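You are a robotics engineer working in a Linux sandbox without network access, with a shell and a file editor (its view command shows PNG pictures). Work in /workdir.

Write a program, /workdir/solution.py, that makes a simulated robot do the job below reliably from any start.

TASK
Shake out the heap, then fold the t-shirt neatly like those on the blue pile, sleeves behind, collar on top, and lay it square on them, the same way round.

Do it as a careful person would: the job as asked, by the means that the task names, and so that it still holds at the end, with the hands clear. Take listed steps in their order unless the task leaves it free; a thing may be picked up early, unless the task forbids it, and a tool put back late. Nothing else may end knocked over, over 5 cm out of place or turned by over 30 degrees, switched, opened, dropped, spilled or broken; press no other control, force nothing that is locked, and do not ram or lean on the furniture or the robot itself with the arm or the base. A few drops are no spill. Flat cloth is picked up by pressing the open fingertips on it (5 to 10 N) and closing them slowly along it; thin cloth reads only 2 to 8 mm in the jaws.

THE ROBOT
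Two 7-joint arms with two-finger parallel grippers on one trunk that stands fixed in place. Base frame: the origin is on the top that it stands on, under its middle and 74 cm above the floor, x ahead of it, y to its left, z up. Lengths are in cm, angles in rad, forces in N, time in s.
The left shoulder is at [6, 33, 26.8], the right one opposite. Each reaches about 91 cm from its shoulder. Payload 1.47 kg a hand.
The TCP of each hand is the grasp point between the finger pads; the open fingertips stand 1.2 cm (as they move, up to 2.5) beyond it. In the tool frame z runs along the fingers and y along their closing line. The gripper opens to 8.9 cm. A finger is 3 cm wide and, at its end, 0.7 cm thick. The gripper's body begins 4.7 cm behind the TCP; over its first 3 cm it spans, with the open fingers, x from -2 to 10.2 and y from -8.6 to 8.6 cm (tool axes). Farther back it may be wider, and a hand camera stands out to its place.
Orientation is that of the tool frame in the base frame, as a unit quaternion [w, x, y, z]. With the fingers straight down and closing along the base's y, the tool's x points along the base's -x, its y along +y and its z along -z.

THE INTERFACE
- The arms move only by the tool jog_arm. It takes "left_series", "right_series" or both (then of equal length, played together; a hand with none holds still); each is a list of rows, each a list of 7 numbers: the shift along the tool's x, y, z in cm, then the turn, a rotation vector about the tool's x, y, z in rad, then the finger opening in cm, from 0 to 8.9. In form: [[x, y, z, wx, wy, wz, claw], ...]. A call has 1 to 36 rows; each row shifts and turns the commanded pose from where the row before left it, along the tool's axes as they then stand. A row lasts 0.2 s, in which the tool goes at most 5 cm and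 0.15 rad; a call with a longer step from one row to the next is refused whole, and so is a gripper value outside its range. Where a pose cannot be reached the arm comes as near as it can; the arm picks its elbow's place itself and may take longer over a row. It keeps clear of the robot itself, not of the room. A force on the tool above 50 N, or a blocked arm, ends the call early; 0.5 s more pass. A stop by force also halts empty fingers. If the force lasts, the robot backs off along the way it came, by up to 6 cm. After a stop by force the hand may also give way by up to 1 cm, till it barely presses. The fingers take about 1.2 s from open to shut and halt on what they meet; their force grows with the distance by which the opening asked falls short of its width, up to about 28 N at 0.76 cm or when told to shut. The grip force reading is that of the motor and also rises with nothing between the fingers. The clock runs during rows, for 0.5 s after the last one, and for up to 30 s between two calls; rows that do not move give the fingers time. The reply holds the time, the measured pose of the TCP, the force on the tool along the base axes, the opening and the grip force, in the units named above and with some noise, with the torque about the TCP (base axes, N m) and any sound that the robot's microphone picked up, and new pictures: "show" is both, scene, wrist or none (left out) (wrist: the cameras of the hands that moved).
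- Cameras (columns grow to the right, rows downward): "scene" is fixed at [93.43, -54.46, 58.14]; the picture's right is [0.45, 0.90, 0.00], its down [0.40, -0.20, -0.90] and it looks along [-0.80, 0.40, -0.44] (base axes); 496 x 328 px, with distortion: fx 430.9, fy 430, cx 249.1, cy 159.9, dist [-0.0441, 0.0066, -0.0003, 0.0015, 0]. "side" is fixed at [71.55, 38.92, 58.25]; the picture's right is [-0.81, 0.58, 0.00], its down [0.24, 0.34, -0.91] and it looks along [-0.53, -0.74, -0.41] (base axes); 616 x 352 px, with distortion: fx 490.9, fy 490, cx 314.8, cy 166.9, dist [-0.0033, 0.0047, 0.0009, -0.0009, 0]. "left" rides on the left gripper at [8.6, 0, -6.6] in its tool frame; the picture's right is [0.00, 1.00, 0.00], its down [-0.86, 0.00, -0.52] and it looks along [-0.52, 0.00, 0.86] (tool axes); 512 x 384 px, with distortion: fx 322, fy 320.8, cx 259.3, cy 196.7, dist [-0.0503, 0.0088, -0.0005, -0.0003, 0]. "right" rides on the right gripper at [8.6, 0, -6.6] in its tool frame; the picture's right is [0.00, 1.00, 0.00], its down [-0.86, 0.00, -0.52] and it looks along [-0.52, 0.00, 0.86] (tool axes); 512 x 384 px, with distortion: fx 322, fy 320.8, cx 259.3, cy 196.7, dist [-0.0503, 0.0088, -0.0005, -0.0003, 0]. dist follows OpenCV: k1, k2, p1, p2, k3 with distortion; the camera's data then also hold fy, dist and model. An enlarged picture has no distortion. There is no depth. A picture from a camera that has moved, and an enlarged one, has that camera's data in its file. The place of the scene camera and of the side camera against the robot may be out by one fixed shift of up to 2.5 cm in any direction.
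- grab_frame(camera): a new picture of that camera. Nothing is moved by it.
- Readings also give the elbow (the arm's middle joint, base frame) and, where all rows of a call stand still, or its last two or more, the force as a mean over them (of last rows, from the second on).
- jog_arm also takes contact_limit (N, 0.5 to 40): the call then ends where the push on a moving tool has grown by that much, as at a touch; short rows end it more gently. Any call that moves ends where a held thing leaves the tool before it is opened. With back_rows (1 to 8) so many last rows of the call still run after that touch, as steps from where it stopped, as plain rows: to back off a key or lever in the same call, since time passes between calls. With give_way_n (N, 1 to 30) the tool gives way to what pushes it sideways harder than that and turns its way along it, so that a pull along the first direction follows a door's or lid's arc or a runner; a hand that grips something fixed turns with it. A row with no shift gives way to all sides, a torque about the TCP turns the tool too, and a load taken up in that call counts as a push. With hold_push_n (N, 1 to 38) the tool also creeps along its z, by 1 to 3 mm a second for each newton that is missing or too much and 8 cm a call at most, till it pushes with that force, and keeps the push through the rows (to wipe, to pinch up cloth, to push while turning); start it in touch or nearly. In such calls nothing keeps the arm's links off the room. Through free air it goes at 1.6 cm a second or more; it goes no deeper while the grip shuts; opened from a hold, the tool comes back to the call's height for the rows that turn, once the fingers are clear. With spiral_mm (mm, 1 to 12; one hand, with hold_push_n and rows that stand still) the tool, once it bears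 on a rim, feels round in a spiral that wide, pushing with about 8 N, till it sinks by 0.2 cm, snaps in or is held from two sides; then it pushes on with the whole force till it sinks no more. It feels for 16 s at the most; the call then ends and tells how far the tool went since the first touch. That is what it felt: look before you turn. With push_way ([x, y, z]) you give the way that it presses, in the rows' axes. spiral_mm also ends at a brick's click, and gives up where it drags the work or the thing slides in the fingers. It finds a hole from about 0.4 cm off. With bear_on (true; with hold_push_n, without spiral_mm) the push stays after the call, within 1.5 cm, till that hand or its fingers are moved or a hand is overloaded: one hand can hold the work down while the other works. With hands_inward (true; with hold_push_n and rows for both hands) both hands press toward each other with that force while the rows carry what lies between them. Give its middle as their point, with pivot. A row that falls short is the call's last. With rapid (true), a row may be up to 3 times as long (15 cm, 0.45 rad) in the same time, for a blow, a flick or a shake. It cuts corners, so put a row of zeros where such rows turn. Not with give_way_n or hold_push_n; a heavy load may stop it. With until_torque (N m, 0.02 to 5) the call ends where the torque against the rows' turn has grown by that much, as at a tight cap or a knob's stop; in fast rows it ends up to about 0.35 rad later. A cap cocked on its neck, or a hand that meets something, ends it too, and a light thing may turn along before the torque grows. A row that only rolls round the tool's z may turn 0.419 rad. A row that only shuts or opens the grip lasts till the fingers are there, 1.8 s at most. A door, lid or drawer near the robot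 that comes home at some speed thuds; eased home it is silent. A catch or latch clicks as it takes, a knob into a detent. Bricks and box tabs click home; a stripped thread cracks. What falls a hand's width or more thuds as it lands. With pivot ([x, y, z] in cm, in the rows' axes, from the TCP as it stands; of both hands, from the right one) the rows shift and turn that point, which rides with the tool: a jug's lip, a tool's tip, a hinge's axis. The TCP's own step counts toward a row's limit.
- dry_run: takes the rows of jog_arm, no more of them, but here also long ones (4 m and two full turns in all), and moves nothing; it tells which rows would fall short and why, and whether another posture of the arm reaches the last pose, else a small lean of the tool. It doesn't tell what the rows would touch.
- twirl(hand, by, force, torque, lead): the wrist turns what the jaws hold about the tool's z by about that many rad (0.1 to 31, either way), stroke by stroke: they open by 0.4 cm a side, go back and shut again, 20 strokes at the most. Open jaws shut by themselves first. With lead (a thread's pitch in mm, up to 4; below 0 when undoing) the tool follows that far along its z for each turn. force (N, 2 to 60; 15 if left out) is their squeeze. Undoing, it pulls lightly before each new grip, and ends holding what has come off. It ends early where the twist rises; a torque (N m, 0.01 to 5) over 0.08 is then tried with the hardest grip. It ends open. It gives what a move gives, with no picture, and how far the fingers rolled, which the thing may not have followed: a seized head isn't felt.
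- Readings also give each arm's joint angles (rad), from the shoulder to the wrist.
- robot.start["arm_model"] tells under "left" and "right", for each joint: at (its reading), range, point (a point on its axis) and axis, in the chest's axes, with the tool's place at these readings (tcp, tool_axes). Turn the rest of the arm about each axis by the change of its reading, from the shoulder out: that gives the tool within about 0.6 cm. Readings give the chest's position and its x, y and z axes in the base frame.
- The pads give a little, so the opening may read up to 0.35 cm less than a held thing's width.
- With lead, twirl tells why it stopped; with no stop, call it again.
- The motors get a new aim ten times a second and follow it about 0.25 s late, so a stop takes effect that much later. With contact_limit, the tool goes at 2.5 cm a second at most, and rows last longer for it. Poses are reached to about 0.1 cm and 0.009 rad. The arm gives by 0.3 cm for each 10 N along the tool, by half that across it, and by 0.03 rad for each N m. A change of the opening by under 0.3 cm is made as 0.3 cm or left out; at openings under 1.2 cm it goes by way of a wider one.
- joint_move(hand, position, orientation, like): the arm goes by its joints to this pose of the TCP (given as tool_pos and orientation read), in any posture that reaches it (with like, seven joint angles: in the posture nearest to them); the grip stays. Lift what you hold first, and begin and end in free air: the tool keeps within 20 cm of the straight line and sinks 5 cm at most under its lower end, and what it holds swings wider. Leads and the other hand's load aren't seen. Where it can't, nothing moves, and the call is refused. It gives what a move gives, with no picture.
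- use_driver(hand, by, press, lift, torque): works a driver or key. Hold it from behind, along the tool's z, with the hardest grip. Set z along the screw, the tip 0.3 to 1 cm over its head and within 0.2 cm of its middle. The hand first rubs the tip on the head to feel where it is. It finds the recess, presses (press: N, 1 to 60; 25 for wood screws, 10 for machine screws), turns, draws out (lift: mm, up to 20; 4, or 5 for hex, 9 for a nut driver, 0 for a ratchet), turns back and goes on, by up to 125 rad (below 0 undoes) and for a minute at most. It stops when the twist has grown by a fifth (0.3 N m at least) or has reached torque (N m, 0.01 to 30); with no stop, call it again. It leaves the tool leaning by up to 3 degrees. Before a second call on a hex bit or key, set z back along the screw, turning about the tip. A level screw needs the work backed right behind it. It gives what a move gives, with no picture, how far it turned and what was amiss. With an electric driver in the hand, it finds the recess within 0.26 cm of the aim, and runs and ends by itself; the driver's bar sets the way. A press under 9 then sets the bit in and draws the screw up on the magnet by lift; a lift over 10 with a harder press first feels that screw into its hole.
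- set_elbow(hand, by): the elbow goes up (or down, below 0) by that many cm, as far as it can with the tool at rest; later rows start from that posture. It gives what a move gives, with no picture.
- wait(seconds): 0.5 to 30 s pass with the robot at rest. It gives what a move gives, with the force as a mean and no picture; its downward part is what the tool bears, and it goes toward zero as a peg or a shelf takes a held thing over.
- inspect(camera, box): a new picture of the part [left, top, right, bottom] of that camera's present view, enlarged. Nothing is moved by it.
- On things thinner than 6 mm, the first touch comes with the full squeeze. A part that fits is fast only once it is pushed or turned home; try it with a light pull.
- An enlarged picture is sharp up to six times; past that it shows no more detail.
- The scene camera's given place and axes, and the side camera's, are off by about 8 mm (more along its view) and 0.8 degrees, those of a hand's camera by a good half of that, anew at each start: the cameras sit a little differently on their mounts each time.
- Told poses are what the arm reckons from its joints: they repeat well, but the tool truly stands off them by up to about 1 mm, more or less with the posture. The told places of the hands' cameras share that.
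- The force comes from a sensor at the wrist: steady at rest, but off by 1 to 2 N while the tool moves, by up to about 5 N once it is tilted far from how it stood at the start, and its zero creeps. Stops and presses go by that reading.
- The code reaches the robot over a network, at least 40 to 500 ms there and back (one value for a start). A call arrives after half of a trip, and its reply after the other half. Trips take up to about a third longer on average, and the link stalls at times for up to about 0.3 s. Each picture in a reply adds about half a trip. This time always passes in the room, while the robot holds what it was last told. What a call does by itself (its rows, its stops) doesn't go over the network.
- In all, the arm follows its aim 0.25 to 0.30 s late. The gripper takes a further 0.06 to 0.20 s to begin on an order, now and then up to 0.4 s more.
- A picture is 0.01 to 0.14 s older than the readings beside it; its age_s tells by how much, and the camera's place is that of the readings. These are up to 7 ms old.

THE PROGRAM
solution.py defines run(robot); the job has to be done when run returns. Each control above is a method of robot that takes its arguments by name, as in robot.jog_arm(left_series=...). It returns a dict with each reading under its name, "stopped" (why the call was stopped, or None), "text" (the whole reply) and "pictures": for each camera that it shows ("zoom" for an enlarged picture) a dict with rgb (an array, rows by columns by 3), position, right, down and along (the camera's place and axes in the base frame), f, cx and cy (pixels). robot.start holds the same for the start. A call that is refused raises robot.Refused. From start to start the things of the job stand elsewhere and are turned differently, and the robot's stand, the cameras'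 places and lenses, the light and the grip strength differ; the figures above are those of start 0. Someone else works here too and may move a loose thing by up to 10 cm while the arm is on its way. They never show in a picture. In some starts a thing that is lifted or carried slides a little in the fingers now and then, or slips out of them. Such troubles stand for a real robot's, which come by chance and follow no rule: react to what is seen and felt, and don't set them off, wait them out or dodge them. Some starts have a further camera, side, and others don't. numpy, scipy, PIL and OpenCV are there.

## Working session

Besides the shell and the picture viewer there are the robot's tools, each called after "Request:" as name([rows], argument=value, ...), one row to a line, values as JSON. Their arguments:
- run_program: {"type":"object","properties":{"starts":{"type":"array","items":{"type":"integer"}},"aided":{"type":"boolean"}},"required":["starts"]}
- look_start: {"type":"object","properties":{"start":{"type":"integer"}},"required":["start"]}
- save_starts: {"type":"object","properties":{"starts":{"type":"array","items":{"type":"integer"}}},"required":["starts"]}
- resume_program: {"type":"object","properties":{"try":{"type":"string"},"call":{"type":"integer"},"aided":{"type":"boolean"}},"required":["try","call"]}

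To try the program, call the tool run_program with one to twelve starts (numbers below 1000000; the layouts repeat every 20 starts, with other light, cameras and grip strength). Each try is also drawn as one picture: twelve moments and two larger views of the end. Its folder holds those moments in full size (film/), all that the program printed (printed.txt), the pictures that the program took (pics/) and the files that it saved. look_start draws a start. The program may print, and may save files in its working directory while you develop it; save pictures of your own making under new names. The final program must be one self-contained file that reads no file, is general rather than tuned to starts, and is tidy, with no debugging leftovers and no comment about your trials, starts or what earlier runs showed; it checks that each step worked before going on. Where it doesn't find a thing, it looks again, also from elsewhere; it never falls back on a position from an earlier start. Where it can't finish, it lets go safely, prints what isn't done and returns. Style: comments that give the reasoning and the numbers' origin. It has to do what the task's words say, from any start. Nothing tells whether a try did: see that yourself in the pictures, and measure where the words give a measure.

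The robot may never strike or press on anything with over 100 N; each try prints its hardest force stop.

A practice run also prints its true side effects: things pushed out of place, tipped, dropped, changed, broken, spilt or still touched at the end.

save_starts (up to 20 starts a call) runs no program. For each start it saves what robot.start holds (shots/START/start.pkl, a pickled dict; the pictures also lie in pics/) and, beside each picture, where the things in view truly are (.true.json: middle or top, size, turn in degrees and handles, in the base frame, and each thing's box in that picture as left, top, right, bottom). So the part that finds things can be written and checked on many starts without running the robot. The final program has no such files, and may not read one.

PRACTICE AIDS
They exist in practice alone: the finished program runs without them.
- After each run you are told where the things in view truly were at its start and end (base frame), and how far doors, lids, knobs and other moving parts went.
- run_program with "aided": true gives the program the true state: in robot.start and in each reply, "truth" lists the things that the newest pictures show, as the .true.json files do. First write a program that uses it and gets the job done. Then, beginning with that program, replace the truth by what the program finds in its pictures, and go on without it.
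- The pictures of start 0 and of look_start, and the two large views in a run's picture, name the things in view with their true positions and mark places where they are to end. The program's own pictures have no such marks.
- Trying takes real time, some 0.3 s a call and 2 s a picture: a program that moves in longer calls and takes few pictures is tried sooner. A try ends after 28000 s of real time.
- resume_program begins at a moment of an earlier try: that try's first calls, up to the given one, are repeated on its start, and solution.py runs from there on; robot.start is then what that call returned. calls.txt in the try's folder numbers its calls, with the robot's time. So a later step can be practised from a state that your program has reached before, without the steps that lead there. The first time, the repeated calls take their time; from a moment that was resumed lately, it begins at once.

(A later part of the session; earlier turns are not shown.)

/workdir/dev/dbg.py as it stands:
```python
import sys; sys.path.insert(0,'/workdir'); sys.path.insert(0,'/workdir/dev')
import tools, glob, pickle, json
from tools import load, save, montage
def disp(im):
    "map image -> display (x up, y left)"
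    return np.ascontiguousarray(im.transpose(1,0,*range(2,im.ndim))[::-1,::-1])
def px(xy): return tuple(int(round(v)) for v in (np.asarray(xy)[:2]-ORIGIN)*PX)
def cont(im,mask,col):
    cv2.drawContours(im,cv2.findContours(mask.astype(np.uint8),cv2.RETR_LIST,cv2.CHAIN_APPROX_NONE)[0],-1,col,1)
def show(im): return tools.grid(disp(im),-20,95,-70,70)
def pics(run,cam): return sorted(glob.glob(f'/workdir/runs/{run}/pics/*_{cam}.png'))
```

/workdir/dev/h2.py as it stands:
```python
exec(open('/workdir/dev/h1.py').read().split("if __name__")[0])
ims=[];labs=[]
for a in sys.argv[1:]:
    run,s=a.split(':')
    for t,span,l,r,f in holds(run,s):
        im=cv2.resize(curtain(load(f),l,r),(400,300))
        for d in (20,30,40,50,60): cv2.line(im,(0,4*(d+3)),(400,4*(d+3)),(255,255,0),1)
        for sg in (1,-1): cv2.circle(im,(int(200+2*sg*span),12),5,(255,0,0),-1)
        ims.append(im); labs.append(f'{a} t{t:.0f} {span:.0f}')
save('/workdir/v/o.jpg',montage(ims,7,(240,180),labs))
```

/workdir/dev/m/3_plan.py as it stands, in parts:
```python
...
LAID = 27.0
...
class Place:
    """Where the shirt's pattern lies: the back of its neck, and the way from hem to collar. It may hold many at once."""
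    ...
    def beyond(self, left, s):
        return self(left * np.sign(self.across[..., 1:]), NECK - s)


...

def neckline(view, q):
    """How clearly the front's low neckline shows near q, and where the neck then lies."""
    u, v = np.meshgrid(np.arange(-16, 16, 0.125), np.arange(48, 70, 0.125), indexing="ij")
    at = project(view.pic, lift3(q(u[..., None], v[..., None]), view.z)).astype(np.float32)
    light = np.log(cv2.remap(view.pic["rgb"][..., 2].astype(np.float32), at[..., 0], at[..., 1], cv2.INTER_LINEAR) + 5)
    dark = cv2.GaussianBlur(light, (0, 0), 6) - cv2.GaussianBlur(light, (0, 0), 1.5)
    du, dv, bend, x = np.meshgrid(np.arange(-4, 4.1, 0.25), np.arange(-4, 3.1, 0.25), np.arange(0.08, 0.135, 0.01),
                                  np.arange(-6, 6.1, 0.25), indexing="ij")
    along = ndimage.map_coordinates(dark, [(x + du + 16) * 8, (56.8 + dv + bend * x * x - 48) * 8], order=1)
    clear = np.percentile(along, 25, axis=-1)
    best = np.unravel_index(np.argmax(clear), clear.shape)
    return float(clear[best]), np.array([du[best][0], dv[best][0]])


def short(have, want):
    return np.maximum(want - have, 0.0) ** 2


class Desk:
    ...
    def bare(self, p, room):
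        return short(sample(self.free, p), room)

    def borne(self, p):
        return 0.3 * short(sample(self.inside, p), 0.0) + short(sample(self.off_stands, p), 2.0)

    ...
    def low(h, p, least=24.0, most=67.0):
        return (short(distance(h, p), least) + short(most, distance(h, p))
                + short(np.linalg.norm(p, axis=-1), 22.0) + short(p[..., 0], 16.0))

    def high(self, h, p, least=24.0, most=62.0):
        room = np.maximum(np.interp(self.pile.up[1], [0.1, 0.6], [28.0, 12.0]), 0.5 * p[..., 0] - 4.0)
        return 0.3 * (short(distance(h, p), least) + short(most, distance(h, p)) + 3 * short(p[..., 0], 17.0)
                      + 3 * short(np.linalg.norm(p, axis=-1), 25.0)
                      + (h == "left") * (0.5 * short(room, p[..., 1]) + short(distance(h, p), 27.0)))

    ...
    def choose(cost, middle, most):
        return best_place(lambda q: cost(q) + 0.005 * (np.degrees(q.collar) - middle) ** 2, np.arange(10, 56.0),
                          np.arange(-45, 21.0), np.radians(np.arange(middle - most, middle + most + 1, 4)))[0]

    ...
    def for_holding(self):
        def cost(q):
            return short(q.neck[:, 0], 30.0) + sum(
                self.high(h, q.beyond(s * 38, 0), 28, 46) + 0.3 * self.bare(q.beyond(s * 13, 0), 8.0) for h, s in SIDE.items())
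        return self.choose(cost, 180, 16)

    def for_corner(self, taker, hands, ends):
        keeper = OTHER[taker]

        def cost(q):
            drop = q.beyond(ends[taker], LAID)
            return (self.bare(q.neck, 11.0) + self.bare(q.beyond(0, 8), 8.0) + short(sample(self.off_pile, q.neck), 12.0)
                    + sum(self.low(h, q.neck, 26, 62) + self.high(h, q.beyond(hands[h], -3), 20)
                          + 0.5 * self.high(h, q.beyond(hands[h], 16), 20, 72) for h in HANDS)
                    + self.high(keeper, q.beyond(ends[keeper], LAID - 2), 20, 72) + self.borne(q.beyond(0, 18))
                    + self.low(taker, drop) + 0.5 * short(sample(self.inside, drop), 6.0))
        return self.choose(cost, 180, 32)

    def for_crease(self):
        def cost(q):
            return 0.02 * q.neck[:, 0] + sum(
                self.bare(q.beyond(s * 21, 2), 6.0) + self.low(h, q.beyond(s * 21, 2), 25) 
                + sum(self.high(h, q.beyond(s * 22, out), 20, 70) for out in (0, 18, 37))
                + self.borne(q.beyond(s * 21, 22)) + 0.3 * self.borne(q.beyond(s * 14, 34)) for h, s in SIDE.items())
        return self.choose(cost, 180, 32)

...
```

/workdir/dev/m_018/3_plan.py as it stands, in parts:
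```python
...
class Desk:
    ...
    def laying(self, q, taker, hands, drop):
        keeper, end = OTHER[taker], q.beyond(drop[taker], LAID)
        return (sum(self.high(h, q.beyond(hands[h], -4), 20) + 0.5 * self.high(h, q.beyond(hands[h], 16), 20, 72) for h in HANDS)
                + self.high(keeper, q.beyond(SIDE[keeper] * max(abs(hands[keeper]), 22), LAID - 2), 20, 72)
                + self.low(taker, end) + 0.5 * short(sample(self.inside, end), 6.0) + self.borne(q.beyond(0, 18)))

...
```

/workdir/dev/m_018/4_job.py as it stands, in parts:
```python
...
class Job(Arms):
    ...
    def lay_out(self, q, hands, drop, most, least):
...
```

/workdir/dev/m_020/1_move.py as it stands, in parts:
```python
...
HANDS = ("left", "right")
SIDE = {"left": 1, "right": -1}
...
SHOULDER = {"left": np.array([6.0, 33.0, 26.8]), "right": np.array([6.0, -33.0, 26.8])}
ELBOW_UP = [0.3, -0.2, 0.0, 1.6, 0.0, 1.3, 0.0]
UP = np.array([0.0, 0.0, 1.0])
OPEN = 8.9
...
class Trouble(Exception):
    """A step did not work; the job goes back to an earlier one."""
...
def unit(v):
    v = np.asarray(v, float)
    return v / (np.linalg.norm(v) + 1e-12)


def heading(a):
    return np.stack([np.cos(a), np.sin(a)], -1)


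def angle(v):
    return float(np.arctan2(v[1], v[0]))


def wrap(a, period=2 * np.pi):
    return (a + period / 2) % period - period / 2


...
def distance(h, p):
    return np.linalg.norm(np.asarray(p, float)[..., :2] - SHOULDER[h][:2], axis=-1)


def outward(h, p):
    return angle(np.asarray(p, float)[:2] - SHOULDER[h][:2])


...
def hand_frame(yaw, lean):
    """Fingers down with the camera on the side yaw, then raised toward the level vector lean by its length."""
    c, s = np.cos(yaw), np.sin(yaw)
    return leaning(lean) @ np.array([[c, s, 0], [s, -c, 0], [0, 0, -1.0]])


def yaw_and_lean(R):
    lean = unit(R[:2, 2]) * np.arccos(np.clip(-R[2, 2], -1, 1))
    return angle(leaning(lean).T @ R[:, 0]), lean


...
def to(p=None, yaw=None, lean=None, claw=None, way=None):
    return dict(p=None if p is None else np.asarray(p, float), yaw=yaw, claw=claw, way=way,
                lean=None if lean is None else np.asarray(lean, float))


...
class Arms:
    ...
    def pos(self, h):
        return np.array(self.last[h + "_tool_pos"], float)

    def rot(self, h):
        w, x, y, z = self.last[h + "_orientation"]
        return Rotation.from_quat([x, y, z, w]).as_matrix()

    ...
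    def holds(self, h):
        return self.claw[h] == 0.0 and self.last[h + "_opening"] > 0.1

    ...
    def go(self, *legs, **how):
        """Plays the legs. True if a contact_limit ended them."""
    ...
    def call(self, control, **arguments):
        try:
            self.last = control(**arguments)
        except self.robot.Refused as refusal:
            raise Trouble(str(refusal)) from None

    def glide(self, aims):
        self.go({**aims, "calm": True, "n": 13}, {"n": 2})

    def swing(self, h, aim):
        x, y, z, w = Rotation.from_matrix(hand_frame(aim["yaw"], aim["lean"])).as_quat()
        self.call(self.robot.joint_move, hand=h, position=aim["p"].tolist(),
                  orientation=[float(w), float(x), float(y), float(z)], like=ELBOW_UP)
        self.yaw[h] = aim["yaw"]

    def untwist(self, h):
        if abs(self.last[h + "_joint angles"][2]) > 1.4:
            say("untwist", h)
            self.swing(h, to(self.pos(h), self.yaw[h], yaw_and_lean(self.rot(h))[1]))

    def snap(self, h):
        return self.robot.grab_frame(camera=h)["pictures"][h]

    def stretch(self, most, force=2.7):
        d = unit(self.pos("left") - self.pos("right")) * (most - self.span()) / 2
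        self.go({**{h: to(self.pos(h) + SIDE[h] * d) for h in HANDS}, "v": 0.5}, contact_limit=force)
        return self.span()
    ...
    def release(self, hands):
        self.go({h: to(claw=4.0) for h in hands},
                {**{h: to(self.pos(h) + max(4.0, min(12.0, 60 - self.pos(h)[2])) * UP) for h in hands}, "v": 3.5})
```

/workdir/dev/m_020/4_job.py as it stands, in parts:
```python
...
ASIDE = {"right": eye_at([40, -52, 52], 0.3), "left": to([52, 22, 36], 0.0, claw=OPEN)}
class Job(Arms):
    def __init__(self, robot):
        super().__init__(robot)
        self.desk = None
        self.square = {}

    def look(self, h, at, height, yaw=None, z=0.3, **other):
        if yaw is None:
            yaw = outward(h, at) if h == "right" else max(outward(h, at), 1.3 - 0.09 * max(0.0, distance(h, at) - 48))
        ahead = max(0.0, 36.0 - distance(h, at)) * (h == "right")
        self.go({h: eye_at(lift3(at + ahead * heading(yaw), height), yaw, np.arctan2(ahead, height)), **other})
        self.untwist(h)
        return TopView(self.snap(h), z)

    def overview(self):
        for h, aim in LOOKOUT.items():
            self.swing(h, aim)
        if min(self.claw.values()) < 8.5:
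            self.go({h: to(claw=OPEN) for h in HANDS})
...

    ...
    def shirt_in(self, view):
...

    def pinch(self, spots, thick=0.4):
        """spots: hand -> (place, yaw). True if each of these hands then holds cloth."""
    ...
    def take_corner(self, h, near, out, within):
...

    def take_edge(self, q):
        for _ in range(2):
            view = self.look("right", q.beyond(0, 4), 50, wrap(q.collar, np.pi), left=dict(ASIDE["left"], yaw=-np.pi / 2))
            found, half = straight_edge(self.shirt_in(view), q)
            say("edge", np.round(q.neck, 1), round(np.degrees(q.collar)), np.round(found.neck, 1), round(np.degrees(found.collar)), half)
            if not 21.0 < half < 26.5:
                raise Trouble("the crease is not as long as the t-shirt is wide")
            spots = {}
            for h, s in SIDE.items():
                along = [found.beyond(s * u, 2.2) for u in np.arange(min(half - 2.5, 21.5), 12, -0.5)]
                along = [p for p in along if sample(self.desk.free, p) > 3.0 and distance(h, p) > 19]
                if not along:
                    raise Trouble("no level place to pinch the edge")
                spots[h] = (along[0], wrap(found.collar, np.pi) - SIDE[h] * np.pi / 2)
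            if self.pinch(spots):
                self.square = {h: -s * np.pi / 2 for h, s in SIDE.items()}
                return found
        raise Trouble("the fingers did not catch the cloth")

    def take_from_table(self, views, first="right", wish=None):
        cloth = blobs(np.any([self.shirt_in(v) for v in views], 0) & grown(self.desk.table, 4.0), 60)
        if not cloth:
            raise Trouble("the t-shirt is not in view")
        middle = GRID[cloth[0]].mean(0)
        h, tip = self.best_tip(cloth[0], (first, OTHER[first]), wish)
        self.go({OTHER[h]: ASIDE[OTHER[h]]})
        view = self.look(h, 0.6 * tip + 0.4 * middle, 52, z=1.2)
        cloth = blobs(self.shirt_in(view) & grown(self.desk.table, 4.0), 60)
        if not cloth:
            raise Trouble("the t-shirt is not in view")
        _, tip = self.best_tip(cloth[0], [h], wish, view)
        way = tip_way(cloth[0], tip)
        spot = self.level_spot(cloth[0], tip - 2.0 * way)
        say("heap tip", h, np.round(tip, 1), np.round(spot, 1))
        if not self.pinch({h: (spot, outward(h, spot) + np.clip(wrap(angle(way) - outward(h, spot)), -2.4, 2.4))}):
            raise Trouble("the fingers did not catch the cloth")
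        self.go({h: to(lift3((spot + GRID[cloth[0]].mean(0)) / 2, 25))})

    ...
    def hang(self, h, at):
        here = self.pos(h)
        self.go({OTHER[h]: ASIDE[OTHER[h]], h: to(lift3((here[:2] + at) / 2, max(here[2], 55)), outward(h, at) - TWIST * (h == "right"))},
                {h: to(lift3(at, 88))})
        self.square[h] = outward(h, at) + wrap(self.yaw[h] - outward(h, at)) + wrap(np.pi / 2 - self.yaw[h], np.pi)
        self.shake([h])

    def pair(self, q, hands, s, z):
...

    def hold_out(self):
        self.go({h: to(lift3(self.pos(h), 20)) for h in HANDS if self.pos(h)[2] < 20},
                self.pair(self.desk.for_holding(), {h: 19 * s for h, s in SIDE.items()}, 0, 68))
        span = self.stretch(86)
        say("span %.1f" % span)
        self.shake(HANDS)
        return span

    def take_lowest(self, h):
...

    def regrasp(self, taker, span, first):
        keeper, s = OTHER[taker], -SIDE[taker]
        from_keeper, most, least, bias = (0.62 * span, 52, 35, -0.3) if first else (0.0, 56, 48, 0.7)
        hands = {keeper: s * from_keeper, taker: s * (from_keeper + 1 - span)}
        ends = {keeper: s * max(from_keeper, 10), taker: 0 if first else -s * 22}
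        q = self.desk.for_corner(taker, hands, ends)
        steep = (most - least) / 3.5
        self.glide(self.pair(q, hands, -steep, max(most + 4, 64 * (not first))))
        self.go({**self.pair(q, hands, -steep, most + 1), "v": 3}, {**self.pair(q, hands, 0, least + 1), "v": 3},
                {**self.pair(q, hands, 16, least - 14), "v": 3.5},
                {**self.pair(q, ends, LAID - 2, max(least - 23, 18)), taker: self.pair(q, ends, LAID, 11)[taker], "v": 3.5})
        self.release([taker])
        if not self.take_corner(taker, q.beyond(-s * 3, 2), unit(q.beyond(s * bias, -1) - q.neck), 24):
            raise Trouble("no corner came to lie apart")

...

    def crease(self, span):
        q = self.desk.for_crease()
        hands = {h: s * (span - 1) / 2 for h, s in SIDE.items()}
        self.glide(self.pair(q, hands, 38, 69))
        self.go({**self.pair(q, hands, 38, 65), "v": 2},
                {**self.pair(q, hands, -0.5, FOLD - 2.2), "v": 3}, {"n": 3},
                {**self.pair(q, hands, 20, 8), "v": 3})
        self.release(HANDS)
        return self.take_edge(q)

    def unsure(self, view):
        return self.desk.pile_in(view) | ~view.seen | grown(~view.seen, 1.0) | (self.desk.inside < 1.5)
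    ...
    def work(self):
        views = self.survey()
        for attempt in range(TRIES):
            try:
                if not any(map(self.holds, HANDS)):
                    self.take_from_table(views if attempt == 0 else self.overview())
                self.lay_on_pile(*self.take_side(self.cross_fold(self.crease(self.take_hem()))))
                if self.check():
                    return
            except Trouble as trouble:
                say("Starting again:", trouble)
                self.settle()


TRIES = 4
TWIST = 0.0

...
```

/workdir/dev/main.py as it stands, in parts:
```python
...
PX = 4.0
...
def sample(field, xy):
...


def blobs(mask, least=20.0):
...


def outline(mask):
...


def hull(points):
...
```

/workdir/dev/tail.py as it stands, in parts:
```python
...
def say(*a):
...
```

```bash
cd /workdir; ./lg 018 0 12 19 2 5 9 | cut -c1-1500; ./lg 017 2 9| cut -c1-1200;  ./lg 016 0 12 2 9| cut -c1-1200; python3 tl.py 018 0 12 19 2 5 9;  python3 tl.py 017 2 9; python3 tl.py 016 0 12 2 9
```

```text
== 0
19 pile [56.3 2.9] 44.8 3.82 0.7;24 heap tip left [47.5 -20. ] [45.5 -20.5];35 - pinch True;45 - hang;57 corner right [32.1 -16. ] [30.5 -10. ] [29.5 -8. ];67 - pinch True;79 span 62.8;82 - hold_out;85 glided;97 corner right [31.2 -19.1] [34. -22.2] [36. -21.];108 - pinch True;117 span 50.8;120 - hold_out;124 glided;135 hem? 21.5 1.0;135 corner right [26. -12.4] [21.2 -2. ] [23.5 -2. ];144 - pinch True;154 span 52.4;157 - hold_out;161 glided;172 hem? 15.0 1.0;172 corner right [26. -11.9] [24.8 -13.8] [27. -13.5];182 - pinch True;191 span 51.3;194 - hold_out;198 glided;209 corner right [26. -11.6] [29.5 -15. ] [31.8 -14.5];219 - pinch True;230 span 57.8;233 - hold_out;237 glided;248 corner right [24.5 -13.2] [26. -26.2] [28.2 -26.5];262 - pinch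 True;262 Starting again: the two sleeves were not caught | l [52,14,26] o0.35 r [28,-26,3] o0.35;274 - hang;282 corner left [33. -16.] [34.8 -16.8] [35.5 -18.8];294 - pinch True;304 span 69.6;307 - hold_out;311 glided;323 corner left [27. -18.4] [24.2 -14.5] [26.5 -15. ];333 - pinch True;342 span 61.5;342 CRASH ine 899,in g; out = f(self,*a,**k); File "solution.py",line 742,in take_hem; span = self.hold_out(self.desk.for_holding(),62,44,86); File "solution.py",line 899,in g; out = f(self,*a,**k); File "solution.py",line 705,in hold_out; self.shake(HANDS); ~~~~~~~~~~^^^^^^^; File "solution.py",line 226,in shake; self.go(*legs,rapid=True); ~~~~~~~^^^^^^^^^^^^^^^^^^^; File "solution.py",line 909,in _capped; if self.last["t"] > CAP: raise R
== 12
19 pile [44.5 27. ] 86.4 3.9 0.43;25 heap tip left [54.5 1.5] [53.5 -0.2];36 - pinch True;48 - hang;57 corner right [32. -13.] [33.2 -7. ] [32.8 -4.8];68 - pinch True;78 span 64.9;81 - hold_out;85 glided;96 corner right [55. -18.9] [46.5 -19. ] [44.2 -18.8];110 - pinch True;118 span 49.0;121 - hold_out;125 glided;138 Starting again: no corner came to lie apart | l [29,16,26] o0.32 r [50,-13,46] o8.88;150 - hang;161 corner right [32. -13.] [25.5 -15.5] [26. -13.5];170 - pinch True;182 span 72.7;185 - hold_out;189 glided;200 hem? 15.0 0.0;200 corner right [34. -23.4] [30.5 -31.8] [32.2 -30.5];209 - pinch True;219 span 65.0;222 - hold_out;226 glided;236 hem? 16.25 1.0;236 corner right [32. -12.8] [38.8 -26. ] [41. -25.5];246 - pinch True;255 span 66.6;258 - hold_out;262 glided;272 corner right [32. -12.8] [45.8 -18.2] [47.5 -17. ];282 - pinch True;289 span 52.5;292 - hold_out;296 glided;307 hem? 14.0 1.0;309 Starting again: no corner came to lie apart | l [29,16,26] o0.24 r [50,-13,46] o8.88;323 - hang;332 corner right [32. -13.] [29.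 -16.8] [29.2 -14.5];346 - pinch True;346 CRASH solution.py",line 701,in hold_out; self.go({h: to(lift3(self.pos(h),max(self.pos(h)[2],20))) for h in HANDS},; ~~~~~~~^^^^^^^^^^^^^^^^^^^^^^^^^^^^^^^^^^^^^^^^^^^^^^^^^^^^^^^^^^^^^^^^^^^^^; self.pair(q,{h: s * min(least,self.span()) / 2 for h,s in SIDE.items()},0,z,rigid)); ^^^^^^^^^^^^^^^^^^^^^^^^^^^^^^^^^^^^^^^^^^^^^^^^^^^^^^^^^^^^^^^^^^^^^^^^^^^^^^^^^^^^^^^^^; File "solution.py",line 909,in _capped; 
== 19
19 pile [41.2 29. ] 90.8 3.88 0.46;25 heap tip left [40.8 6. ] [40. 4.];35 - pinch True;47 - hang;60 corner right [32. -5.] [31.8 -4.2] [32.2 -2. ];69 - pinch True;80 span 62.3;83 - hold_out;87 glided;98 corner right [50.6 -16.1] [40. -17.2] [38. -16.2];107 - pinch True;115 span 47.9;118 - hold_out;121 glided;132 corner right [27.7 -17.7] [38.5 -20.8] [40.5 -21.2];140 - pinch True;147 span 46.5;150 - hold_out;154 glided;165 corner right [28.7 -21.4] [25.8 -20.5] [28. -20.8];174 - pinch True;182 span 57.2;185 - hold_out;189 glided;202 hem? 18.25 0.6802957;202 corner right [27. -11.] [28.8 -12.2] [31. -12.2];211 - pinch True;219 span 54.6;222 - hold_out;226 glided;238 corner right [27. -10.4] [28.5 -14.8] [30.8 -14.2];247 - pinch True;247 Starting again: the two sleeves were not caught | l [52,18,26] o0.28 r [31,-14,3] o0.59;258 - hang;267 corner left [36. -9.] [44.8 -17.5] [44. -19.5];283 - pinch True;292 span 58.4;295 - hold_out;299 glided;313 corner left [29.5 -15.7] [34. -26.5] [36. -26.];327 - pinch True;336 span 49.4;338 - hold_out;342 glided;342 CRASH e 724,in lay_out; self.go({**self.pair(q,hands,-steep,most + 1),"v": 2},{**self.pair(q,hands,0,least + 1),"v": 3},; ~~~~~~~^^^^^^^^^^^^^^^^^^^^^^^^^^^^^^^^^^^^^^^^^^^^^^^^^^^^^^^^^^^^^^^^^^^^^^^^^^^^^^^^^^^^^^^^^^^^^^^^^^; {**self.pair(q,hands,16,least - 14),"v": 3.5},{**end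,"v": 3.5}); ^^^^^^^^^^^^^^^^^^^^^^^^^^^^^^^^^^^^^^^^^^^^^^^^^^^^^^^^^^^^^^^^^^^^^; File "solution.py",line 909,in _capped; if self.last["t"] > CAP: rai
== 2
18 pile [34.4 27.2] 88.0 3.92 0.43;24 heap tip left [53.8 5.2] [53. 3.5];33 - pinch True;45 - hang;55 corner right [32. -13.] [30. -8.5] [29.8 -6.2];66 - pinch True;77 span 67.1;79 - hold_out;83 glided;95 corner right [51.6 -16.8] [49.2 -14. ] [47. -13.5];108 - pinch True;118 span 52.8;121 - hold_out;124 glided;135 corner right [28. -12.9] [20.8 -8.2] [23. -8.5];144 - pinch True;155 span 60.2;158 - hold_out;161 glided;172 hem? 18.25 0.8589918;172 corner right [52.9 -12.8] [49. -27.5] [46.8 -27.2];181 - pinch True;192 span 68.8;195 - hold_out;199 glided;209 corner right [53.1 -9.8] [35.2 -15.5] [34.2 -13.5];220 - pinch True;232 span 66.8;235 - hold_out;238 glided;250 hem? 15.75 1.0;250 corner right [52.9 -12.8] [46.2 -27.8] [44. -27.5];259 - pinch True;259 Starting again: the two sleeves were not caught | l [22,14,31] o0.29 r [44,-28,3] o0.41;272 - hang;279 corner left [36. -8.] [29.2 -7.8] [30. -9.8];291 - pinch True;303 span 72.7;306 - hold_out;310 glided;322 hem? 16.25 0.0;322 corner left [47. -14.6] [46.8 -4.2] [45. -5.5];336 - pinch True;340 CRASH r_holding(),62,44,86); File "solution.py",line 899,in g; out = f(self,*a,**k); File "solution.py",line 703,in hold_out; span = self.stretch(most); File "solution.py",line 218,in stretch; self.go({**{h: to(self.pos(h) + SIDE[h] * d) for h in HANDS},"v": 0.5},contact_limit=force); ~~~~~~~^^^^^^^^^^^^^^^^^^^^^^^^^^^^^^^^^^^^^^^^^^^^^^^^^^^^^^^^^^^^^^^^^^^^^^^^^^^^^^^^^^^^^^; File "solution.py",line 909,in _capped; if self.last["t"]
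== 5
20 pile [36. 27.7] 93.4 3.91 0.36;25 heap tip left [57.8 3.5] [56.8 1.8];36 - pinch True;40 Starting again: the left arm fell short of its aim | l [51,-5,32] o0.59 r [36,-53,42] o8.89;45 Starting again: the left arm fell short of its aim | l [51,-5,33] o0.59 r [36,-53,53] o8.89;48 Starting again: the left arm fell short of its aim | l [50,-5,33] o0.59 r [36,-53,59] o8.89;52 Starting again: the left arm fell short of its aim | l [50,-5,34] o0.59 r [36,-53,61] o8.89;
== 9
18 pile [55.1 -2.8] 47.7 3.93 0.37;24 heap tip left [47.5 -23.8] [45.8 -24.8];34 - pinch True;44 - hang;55 corner right [31.2 -19. ] [27.2 -14. ] [26.8 -11.8];65 - pinch True;78 span 62.9;81 - hold_out;85 glided;96 corner right [33.2 -21.1] [29. -22.] [31. -21.2];114 - pinch True;124 span 51.3;127 - hold_out;131 glided;142 hem? 19.75 0.34834877;151 edge [24.5 -24. ] 172 [22.4 -22. ] 178 19.75;162 - pinch True;162 - take_hem;170 span 39.2;173 - hold_out;177 glided;191 edge [29. -10.] 180 [32.5 -9.8] 174 28.25;202 - pinch True;202 - crease;210 glided;220 - cross_fold;226 pile again [55.1 -2.7] 47.5 0.61;228 crossed [29.8 -8.7] 154.1 157.4 0.57 fold 36.9 (0.010277824476361275,array([0.5 ,0.25]));228 Starting again: the cross fold is not neat | l [33,-18,42] o8.85 r [36,-53,42] o8.88;241 heap tip left [18. -33.8] [20. -33.2];247 Starting again: the left arm fell short of its aim | l [21,-31,20] o4.53 r [36,-53,42] o8.85;263 heap tip left [18. -33.8] [20. -33.2];269 Starting again: the left arm fell short of its aim | l [21,-31,20] o4.47 r [36,-53,42] o8.88;284 heap tip left [18. -33.8] [20. -33.2];290 Starting again: the left arm fell short of its aim | l [21,-31,20] o4.53 r [36,-53,42] o8.88;
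== 2
18 pile [34.4 27.3] 88.2 3.91 0.42;23 heap tip left [53.8 5.2] [53. 3.5];33 - pinch True;44 - hang;53 corner right [32. -13.] [28.5 -5.8] [29.2 -3.8];63 - pinch True;74 span 62.5;76 - hold_out;89 hem? 13.5 0.0;89 corner right [48. -19.7] [38.8 -26.2] [37.2 -24.8];98 - pinch True;108 span 56.3;110 - hold_out;124 corner right [48. -1.] [34.5 8.5] [33. 7.];126 Starting again: the right arm fell short of its aim | l [25,21,41] o0.35 r [35,6,19] o4.52;
== 9
18 pile [55.1 -2.7] 47.6 3.9 0.38;24 heap tip left [47.5 -23.8] [45.8 -24.5];34 - pinch True;45 - hang;54 corner right [31.2 -19. ] [38. -14.2] [36.8 -12.2];70 - pinch True;81 span 65.4;84 - hold_out;101 hem? 15.25 0.0;101 corner right [35. -25.6] [41. -35.2] [42.2 -33.2];115 - pinch True;126 span 65.0;128 - hold_out;141 hem? 19.5 0.0;147 Starting again: no level place to pinch the edge | l [52,22,36] o8.85 r [31,-16,41] o8.88;
== 0
19 pile [56.3 2.9] 45.4 3.87 0.7;25 heap tip left [47.5 -20. ] [45.5 -20.5];35 - pinch True;47 - hang;58 corner right [32.1 -16. ] [29.2 -10. ] [28.8 -7.8];74 - pinch True;98 span 62.3;101 - hold_out;105 laid -0.10 of 0.90;121 corner right [35. -22.6] [32.8 -23.2] [34.8 -22.5];135 - pinch True;143 span 53.4;145 - hold_out;149 laid 1.10 of 1.30;165 corner right [37.2 -25.1] [38.5 -34.2] [38. -32.];180 - pinch True;192 span 74.0;195 - hold_out;198 laid 0.50 of 1.60;209 Starting again: the left arm fell short of its aim | l [36,20,24] o0.47 r [16,-37,25] o0.45;
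== 12
19 pile [44.5 27. ] 86.4 3.83 0.41;24 heap tip left [54.2 1.5] [53.2 -0.2];38 - pinch True;50 - hang;59 corner right [32. -13.] [29.8 -9.2] [29.5 -7. ];71 - pinch True;95 span 65.9;98 - hold_out;102 laid -0.70 of 0.90;118 corner right [44. -19.] [37.8 -20.8] [35.8 -20. ];127 - pinch True;136 span 47.5;138 - hold_out;141 laid 0.80 of 1.50;157 corner right [46. -21.] [38. -31.2] [36.5 -29.5];168 - pinch True;179 span 67.7;181 - hold_out;185 laid 1.00 of 1.20;200 Starting again: the cloth does not lie with a straight edge | l [52,22,36] o8.88 r [32,-13,40] o8.88;
== 2
18 pile [34.4 27.2] 88.0 3.91 0.42;24 heap tip left [53.8 5.2] [53. 3.5];34 - pinch True;45 - hang;54 corner right [32. -13.] [28. -8.5] [28.2 -6.2];68 - pinch True;95 span 72.3;97 - hold_out;100 laid 0.80 of 1.70;118 Starting again: the cloth does not lie with a straight edge | l [52,22,36] o8.87 r [44,-15,40] o8.87;
== 9
18 pile [55.1 -2.8] 47.3 3.91 0.37;24 heap tip left [47.5 -23.8] [45.8 -24.8];33 - pinch True;44 - hang;53 corner right [31.2 -19. ] [27.2 -13.8] [26.8 -11.5];64 - pinch True;88 span 62.1;90 - hold_out;94 laid 0.40 of 1.20;109 corner right [35. -26.7] [36.5 -23. ] [38.5 -22.2];122 - pinch True;130 span 48.7;132 - hold_out;136 laid 1.20 of 1.10;150 corner right [35.9 -31.4] [30.8 -37.2] [32.5 -35.8];159 - pinch True;168 span 69.6;171 - hold_out;174 laid 0.80 of 1.50;190 Starting again: no level place to pinch the edge | l [52,22,36] o8.88 r [32,-19,41] o8.88;
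== 0
57[l=S0/3] r->S1/3 62.8; 98[l=S0/3] r->H1/2 50.8; 135[l=S0/2] r->S1/7 52.4; 173[l=S0/2] r->H1/16 51.3; 210[l=S0/3] r->S1/5 57.8; 249[l=S0/2] r->H0/15 FAIL(the two sleeves were not)
 283[r=H0/12] l->S0/2 69.6; 323[r=H0/14] l->N/18 61.5;
== 12
58[l=S0/3] r->S1/3 64.9; 97[l=S0/3] r->H1/1 49.0; 136[l=S0/3] 138[l=S0/3] FAIL(no corner came to lie ap)
 161[l=S0/3] r->H0/2 72.7; 200[l=S0/3] r->S1/3 65.0; 237[l=S0/3] r->H0/10 66.6; 272[l=S0/3] r->S1/3 52.5; 307[l=S0/4] 309[l=S0/4] FAIL(no corner came to lie ap)
 333[l=S0/3] r->H0/8
== 19
56[l=S0/3] 60[l=S0/3] r->S1/2 62.3; 98[l=S0/4] r->H1/1 47.9; 132[l=S0/3] r->H1/3 46.5; 166[l=S0/4] r->S1/4 57.2; 203[l=S0/4] r->H1/18 54.6; 239[l=S0/3] r->S1/5 FAIL(the two sleeves were not)
 267[r=S1/5] l->S0/9 58.4; 313[r=S1/5] l->H0/1 49.4;
== 2
55[l=S0/3] r->H0/1 67.1; 95[l=S0/3] r->H1/4 52.8; 135[l=S0/3] r->S1/3 60.2; 172[l=S0/3] r->H0/10 68.8; 209[l=S0/3] r->S1/2 66.8; 250[l=S0/3] r->H0/8 FAIL(the two sleeves were not)
 279[r=H0/7] l->S0/1 72.7; 322[r=H0/7] l->N/6
== 5
FAIL(the left arm fell short )
 FAIL(the left arm fell short )
 FAIL(the left arm fell short )
 FAIL(the left arm fell short )

== 9
55[l=S0/3] r->S1/3 62.9; 96[l=S0/4] r->H1/1 51.3; 142[l=S0/3] TAKE_HEM 39.2; FAIL(the cross fold is not ne)
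 FAIL(the left arm fell short )
 FAIL(the left arm fell short )
 FAIL(the left arm fell short )

== 2
53[l=S0/3] r->H0/1 62.5; 89[l=S0/3] r->H1/14 56.3; 124[l=S0/3] r->H1/6 FAIL(the right arm fell short)

== 9
55[l=S0/3] r->H0/7 65.4; 101[l=S0/3] r->S1/2 65.0; 142[l=S0/3] FAIL(no level place to pinch )

== 0
59[l=S0/3] r->S1/3 62.3; 121[l=S0/2] r->H1/1 53.4; 165[l=S0/3] r->H0/1 74.0; FAIL(the left arm fell short )

== 12
60[l=S0/3] r->H0/1 65.9; 118[l=S0/3] r->H1/2 47.5; 158[l=S0/3] r->H0/10 67.7; FAIL(the cloth does not lie w)

== 2
55[l=S0/3] r->H0/1 72.3; FAIL(the cloth does not lie w)

== 9
54[l=S0/3] r->H0/2 62.1; 110[l=S0/4] r->H1/2 48.7; 150[l=S0/4] r->H0/4 69.6; FAIL(no level place to pinch )
```

```bash
cd /workdir/dev; python3 sn.py 4 480 018 12:237 2:172,250 19:203 0:173,249 9:142; cp ../v/o.jpg ../v/a.jpg; python3 sn.py 4 480 017 9:142; cp ../v/o.jpg ../v/b.jpg; python3 h2.py 020:12 020:5 020:19 020:2
```

```text
(no output)
```

View /workdir/v/a.jpg

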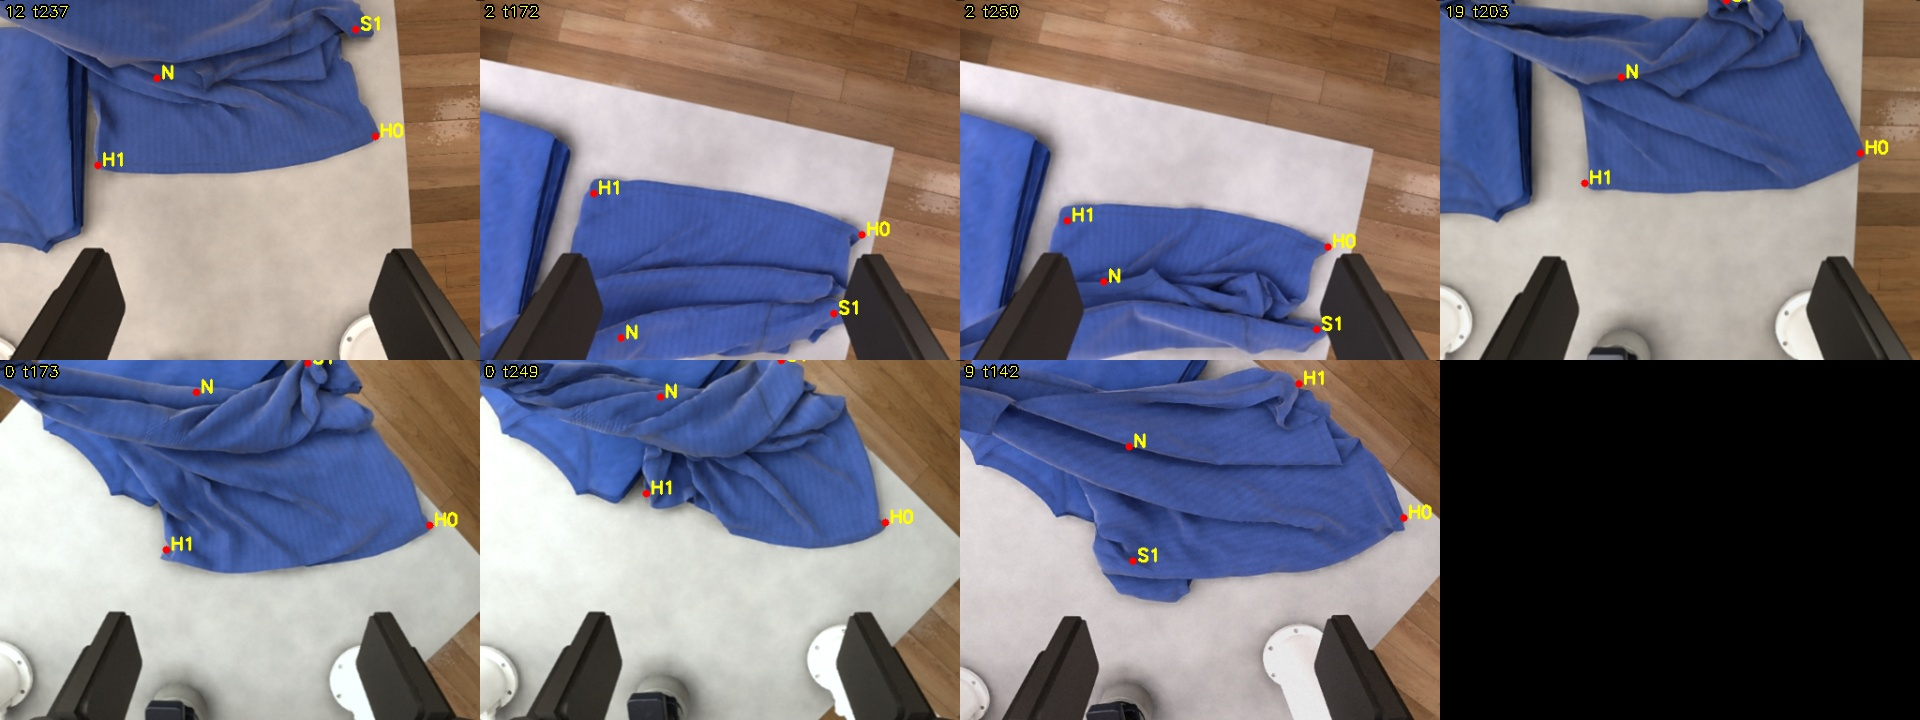

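View /workdir/v/o.jpg

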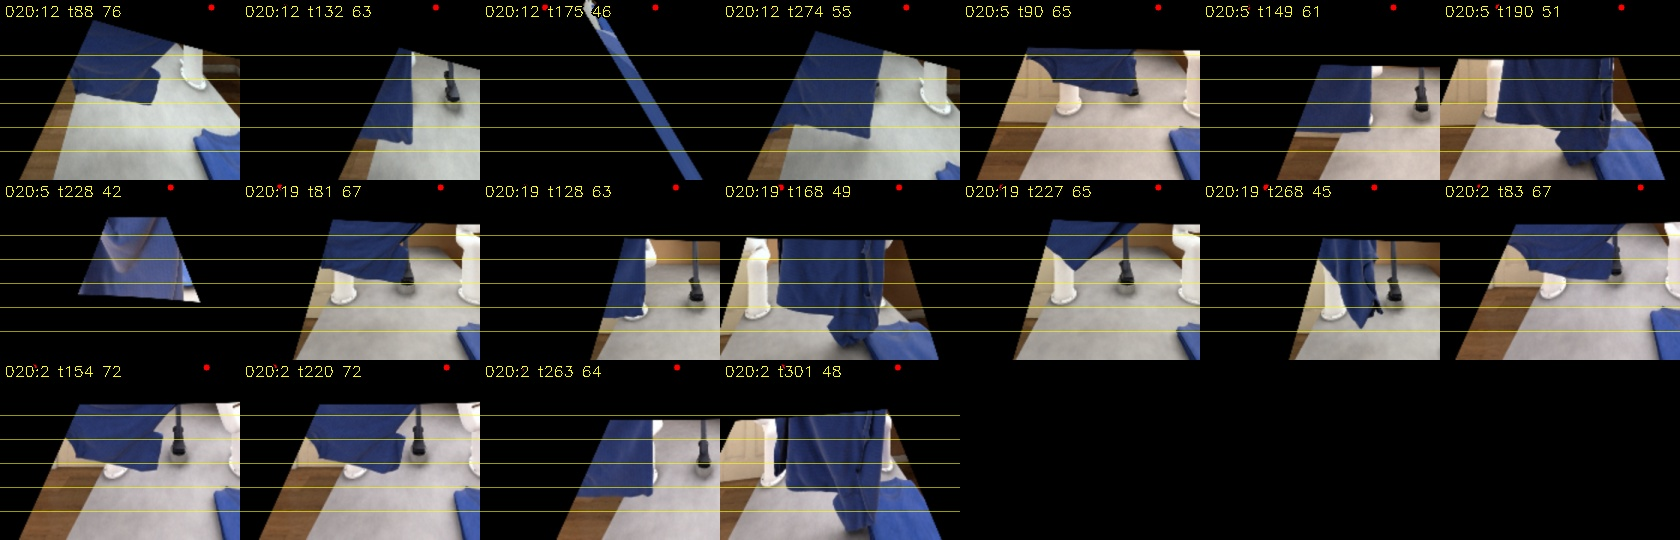

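```bash
cd /workdir/dev; python3 - <<'E'
p='m/1_move.py'; s=open(p).read()
s=s.replace("ELBOW_UP = [0.3, -0.2, 0.0, 1.6, 0.0, 1.3, 0.0]\n","")
a=s.index("    def swing("); b=s.index("    def snap(")
s=s[:a]+'''    def swing(self, h, aim):
        R = hand_frame(aim["yaw"], aim["lean"])
        out = outward(h, aim["p"] - 24.7 * R[:, 2])
        x, y, z, w = Rotation.from_matrix(R).as_quat()
        self.call(self.robot.joint_move, hand=h, position=aim["p"].tolist(), orientation=[float(w), float(x), float(y), float(z)],
                  like=[-SIDE[h] * out, 0.0, 0.0, 1.6, 0.0, 1.3, SIDE[h] * float(wrap(aim["yaw"] - out))])
        self.yaw[h] = aim["yaw"]

    def untwist(self, h, most=1.0):
        if abs(self.last[h + "_joint angles"][2]) > most:
            say("untwist", h)
            try:
                self.swing(h, to(self.pos(h), self.yaw[h], yaw_and_lean(self.rot(h))[1]))
            except Trouble as trouble:
                say("The %s arm keeps its posture:" % h, trouble)

'''+s[b:]
open(p,'w').write(s)

p='m/3_plan.py'; s=open(p).read()
s=s.replace('''def neckline(view, q):''','''def near_edge(cloth, q):
    """The outline on q's side, from the cloth's corner on the robot's left to that on its right."""
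    parts = blobs(cloth & hull([q.beyond(u, s) for u in (-36, 36) for s in (-16, 18)]), 150)
    if not parts:
        raise Trouble("the cloth did not land where it was laid")
    rim = outline(parts[0])
    left, right = (np.argmax(rim @ (q.beyond(s, -1) - q.neck)) for s in (1, -1))
    rim = np.roll(rim, -left, axis=0)
    right = (right - left) % len(rim)
    return max((rim[:right + 1], rim[right:][::-1]), key=lambda part: part.mean(0) @ q.up)


def neckline(view, q):''')
a=s.index("    def for_corner("); b=s.index("    def for_crease(")
s=s[:a]+'''    def laying(self, q, hands, ends, dropping):
        return self.borne(q.beyond(0, 18)) + sum(
            self.high(h, q.beyond(hands[h], -3), 20) + 0.5 * self.high(h, q.beyond(hands[h], 16), 20, 72)
            + (self.low(h, q.beyond(ends[h], LAID)) + 0.5 * short(sample(self.inside, q.beyond(ends[h], LAID)), 6.0)
               if h in dropping else self.high(h, q.beyond(ends[h], LAID - 2), 20, 72)) for h in HANDS)

    def for_corner(self, hands, ends):
        def cost(q):
            return (self.bare(q.neck, 11.0) + self.bare(q.beyond(0, 8), 8.0) + short(sample(self.off_pile, q.neck), 12.0)
                    + sum(self.low(h, q.neck, 26, 62) for h in HANDS) + self.laying(q, hands, ends, ["right"]))
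        return self.choose(cost, 180, 32)

    def for_hem(self, hands, ends):
        def cost(q):
            return self.laying(q, hands, ends, HANDS) + self.bare(q.neck, 10.0) + sum(
                3 * self.bare(q.beyond(s * 21, 2), 6.0) + 2 * self.low(h, q.beyond(s * 21, 0), 24)
                + self.borne(q.beyond(s * 21, 16)) for h, s in SIDE.items())
        return self.choose(cost, 180, 28)

'''+s[b:]
open(p,'w').write(s)

p='m/4_job.py'; s=open(p).read()
a=s.index("    def take_edge("); b=s.index("    def take_from_table(")
s=s[:a]+'''    def take_edge(self, q, least, bow):
        for _ in range(2):
            view = self.look("right", q.beyond(0, 4), 50, wrap(q.collar, np.pi), left=dict(ASIDE["left"], yaw=-np.pi / 2))
            self.untwist("left")
            rim = near_edge(self.shirt_in(view), q)
            found = Place((rim[0] + rim[-1]) / 2, angle(rim[0] - rim[-1]) + np.pi / 2)
            length, bent = np.linalg.norm(rim[0] - rim[-1]), np.abs((rim - found.neck) @ found.up).max()
            say("edge", np.round(q.neck, 1), round(np.degrees(q.collar)), np.round(found.neck, 1), round(np.degrees(found.collar)) % 360, "%.1f %.1f" % (length, bent))
            if not least < length < 53 or bent > bow:
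                raise Trouble("the edge does not lie straight and as long as the t-shirt is wide")
            if self.pinch({h: self.edge_spot(h, rim[::s]) for h, s in SIDE.items()}):
                self.square = {h: -s * np.pi / 2 for h, s in SIDE.items()}
                return found
        raise Trouble("the fingers did not catch the cloth")

    def edge_spot(self, h, rim):
        for i in range(int(2.5 * PX), int(12 * PX)):
            along = angle(rim[i + int(5 * PX)] - rim[i - int(1.5 * PX)])
            spot = rim[i] + 2.2 * heading(along + SIDE[h] * np.pi / 2)
            if sample(self.desk.free, spot) > 3.0 and distance(h, spot) > 19:
                return spot, along
        raise Trouble("no level place to pinch the edge")

'''+s[b:]
s=s.replace('def take_from_table(self, views, first="right", wish=None):','def take_from_table(self, views, first="left", wish=None):')
s=s.replace('outward(h, at) - TWIST * (h == "right")','outward(h, at) - TWIST * (h == "left")').replace("TWIST = 0.0","TWIST = 1.5")
a=s.index("    def regrasp("); b=s.index("    def crease(")
s=s[:a]+'''    def lay_out(self, q, hands, ends, most, least, dropping):
        steep = (most - least) / 3.5
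        last = self.pair(q, ends, LAID - 2, max(least - 23, 18))
        last.update({h: self.pair(q, ends, LAID, 11)[h] for h in dropping})
        self.glide(self.pair(q, hands, -steep, most + 4))
        self.go({**self.pair(q, hands, -steep, most + 1), "v": 3}, {**self.pair(q, hands, 0, least + 1), "v": 3},
                {**self.pair(q, hands, 16, least - 14), "v": 3.5}, {**last, "v": 3.5})
        self.release(dropping)

    def regrasp(self, span, first):
        from_left, most, least, bias = (0.62 * span, 52, 35, -0.3) if first else (10.0, 68, 50, 0.3)
        hands = {"left": from_left, "right": from_left + 1 - span}
        ends = {"left": max(from_left, 22), "right": 0 if first else -18}
        q = self.desk.for_corner(hands, ends)
        self.lay_out(q, hands, ends, most, least, ["right"])
        if not self.take_corner("right", q.beyond(-3, 2), unit(q.beyond(bias, -1) - q.neck), 24):
            raise Trouble("no corner came to lie apart")

    def lay_hem(self, span):
        hands, ends = ({h: s * u for h, s in SIDE.items()} for u in ((span - 1) / 2, 17))
        q = self.desk.for_hem(hands, ends)
        self.lay_out(q, hands, ends, 57, 55, HANDS)
        self.wish = q.beyond(ends["left"], LAID)
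        self.take_edge(q, 38, 8)

    def take_hem(self):
        if self.holds("right"):
            self.take_lowest("right")
            self.release(["right"])
        self.take_lowest("left")
        for step in range(4):
            span = self.hold_out()
            if step > 0 and span > 58:
                self.lay_hem(span)
                return self.hold_out()
            if step > 1 and 40 < span < 48.5:
                return span
            self.regrasp(span, step == 0)
        raise Trouble("the two corners of the hem were not caught")

'''+s[b:]
s=s.replace("""        self.release(HANDS)
        return self.take_edge(q)
""","""        self.release(HANDS)
        self.wish = q.beyond(hands["left"], 24)
        return self.take_edge(q, 41, 3)
""")
s=s.replace("        self.square = {}\n","        self.square = {}\n        self.wish = None\n")
s=s.replace("self.take_from_table(views if attempt == 0 else self.overview())","self.take_from_table(views if attempt == 0 else self.overview(), wish=self.wish)")
s=s.replace("""                self.pair(self.desk.for_holding(), {h: 19 * s for h, s in SIDE.items()}, 0, 68))""","""                self.pair(self.desk.for_holding(), {h: 18 * s for h, s in SIDE.items()}, 0, 68))""")
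open(p,'w').write(s)
E
./mk tail.py
python3 - <<'E'
p='/workdir/dev/mock2.py'; s=open(p).read()
import re
s=re.sub(r"TRIES=1; SEQ=.*","TRIES=1; SEQ=[(70,0)]+[(52,0)]*int(os.environ.get('X',0))+[(63,0),(43,0),(43,0)]",s)
open(p,'w').write(s)
E
for s in 9 17 2 12 5 19; do (X=1 python3 mock2.py $s > /tmp/m_$s.txt 2>&1 &) ; done; sleep 110; cat /tmp/m_{9,17,2,12,5,19}.txt | cut -c1-170
```

```text
9
   20 36 take_hem/hold_out/stretch/call ik 0.0 0.0 pan 15 gap 28 pole 15 dq 0.04 j7 2.4 [30  2 68] [ 30 -68  68]
   23 27 take_hem/regrasp/lay_out/call ik 0.0 0.0 pan 15 gap 32 pole 28 dq 0.15 j7 2.2 [55 18 18] [ 57 -25  11]
   32 15 take_hem/regrasp/lay_out/glide/call ik 0.0 0.0 pan 15 gap 38 pole 12 dq 0.10 j7 2.2 [22  2 72] [ 15 -49  72]
   33 27 take_hem/regrasp/lay_out/call ik 0.0 0.0 pan 115 gap 32 pole 12 dq 0.14 j7 2.0 [54  9 27] [ 50 -31  11]
   46 17 take_hem/lay_hem/take_edge/pinch/call ik 0.0 0.0 pan 16 gap 28 pole 24 dq 0.17 j7 1.4 [26  5  8] [ 32 -37   8]
   49 27 take_hem/hold_out/call ik 0.0 0.0 pan 16 gap 26 pole 14 dq 0.27 j7 2.0 [ 30 -15  68] [ 30 -51  68]
   56 17 crease/take_edge/pinch/call ik 0.0 0.0 pan 16 gap 27 pole 19 dq 0.17 j7 1.3 [31 10  8] [ 31 -31   8]
   calls 74 t 254
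17
   21 36 take_hem/hold_out/stretch/call ik 0.0 0.0 pan 14 gap 28 pole 16 dq 0.04 j7 2.3 [30  8 68] [ 30 -62  68]
   24 25 take_hem/regrasp/lay_out/call ik 0.0 0.0 pan 14 gap 32 pole 27 dq 0.15 j7 2.2 [52 21 18] [ 57 -22  11]
   33 15 take_hem/regrasp/lay_out/glide/call ik 0.0 0.0 pan 15 gap 39 pole 12 dq 0.11 j7 2.0 [21  3 72] [ 14 -49  72]
   34 27 take_hem/regrasp/lay_out/call ik 0.0 0.0 pan 114 gap 32 pole 12 dq 0.15 j7 1.9 [53 10 27] [ 49 -30  11]
   41 36 take_hem/hold_out/stretch/call ik 0.0 0.0 pan 15 gap 28 pole 16 dq 0.04 j7 1.7 [30  5 68] [ 30 -59  68]
   47 17 take_hem/lay_hem/take_edge/pinch/call ik 0.0 0.0 pan 15 gap 27 pole 23 dq 0.18 j7 1.4 [25  8  7] [ 33 -33   7]
   50 27 take_hem/hold_out/call ik 0.0 0.0 pan 14 gap 26 pole 15 dq 0.31 j7 1.9 [30 -9 68] [ 30 -45  68]
   54 34 crease/call ik 0.0 0.0 pan 14 gap 29 pole 25 dq 0.14 j7 1.6 [43 14  8] [ 49 -28   8]
   57 17 crease/take_edge/pinch/call ik 0.0 0.0 pan 13 gap 26 pole 20 dq 0.19 j7 1.4 [25 11  7] [ 31 -31   7]
   60 11 cross_fold/call ik 0.0 0.0 pan 13 gap 28 pole 26 dq 0.24 j7 1.6 [33 12 42] [ 39 -30  42]
   calls 75 t 254
2
   2 8 survey/call ik 0.0 0 pan 11 gap 50 pole 32 dq 0.15 j7 1.9 [35 28 12] [ 40 -30  56]
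   71 31 lay_on_pile/call ik 0.0 0.0 pan 29 gap 13 pole 20 dq 0.21 j7 1.2 [52 19 57] [26 20 57]
   72 31 lay_on_pile/call ik 0.0 0.0 pan 26 gap 13 pole 17 dq 0.37 j7 1.1 [51 12  6] [26 13  6]
   calls 75 t 250
12
   70 32 lay_on_pile/call ik 0.0 0.0 pan 32 gap 13 pole 22 dq 0.18 j7 1.2 [61 19 57] [36 20 57]
   71 32 lay_on_pile/call ik 0.0 0.0 pan 131 gap 14 pole 22 dq 0.14 j7 1.0 [61 12  6] [36 13  6]
   72 9 lay_on_pile/call ik 0.0 0.0 pan 49 gap 13 pole 25 dq 0.18 j7 0.8 [61  9 24] [36 10 24]
   calls 74 t 250
5
   2 8 survey/call ik 0.0 0 pan 12 gap 51 pole 32 dq 0.15 j7 1.9 [36 29 12] [ 40 -30  56]
   33 15 take_hem/regrasp/lay_out/glide/call ik 0.0 0.0 pan 120 gap 40 pole 11 dq 0.08 j7 2.1 [22 -7 72] [ 22 -59  72]
   34 27 take_hem/regrasp/lay_out/call ik 0.0 0.0 pan 122 gap 32 pole 11 dq 0.12 j7 2.2 [52  5 27] [ 54 -35  11]
   calls 75 t 251
19
   71 32 lay_on_pile/call ik 0.0 0.0 pan 31 gap 14 pole 22 dq 0.17 j7 1.1 [59 22 57] [34 21 57]
   72 31 lay_on_pile/call ik 0.0 0.0 pan 130 gap 14 pole 21 dq 0.14 j7 1.0 [60 15  6] [34 14  6]
   calls 75 t 251
```

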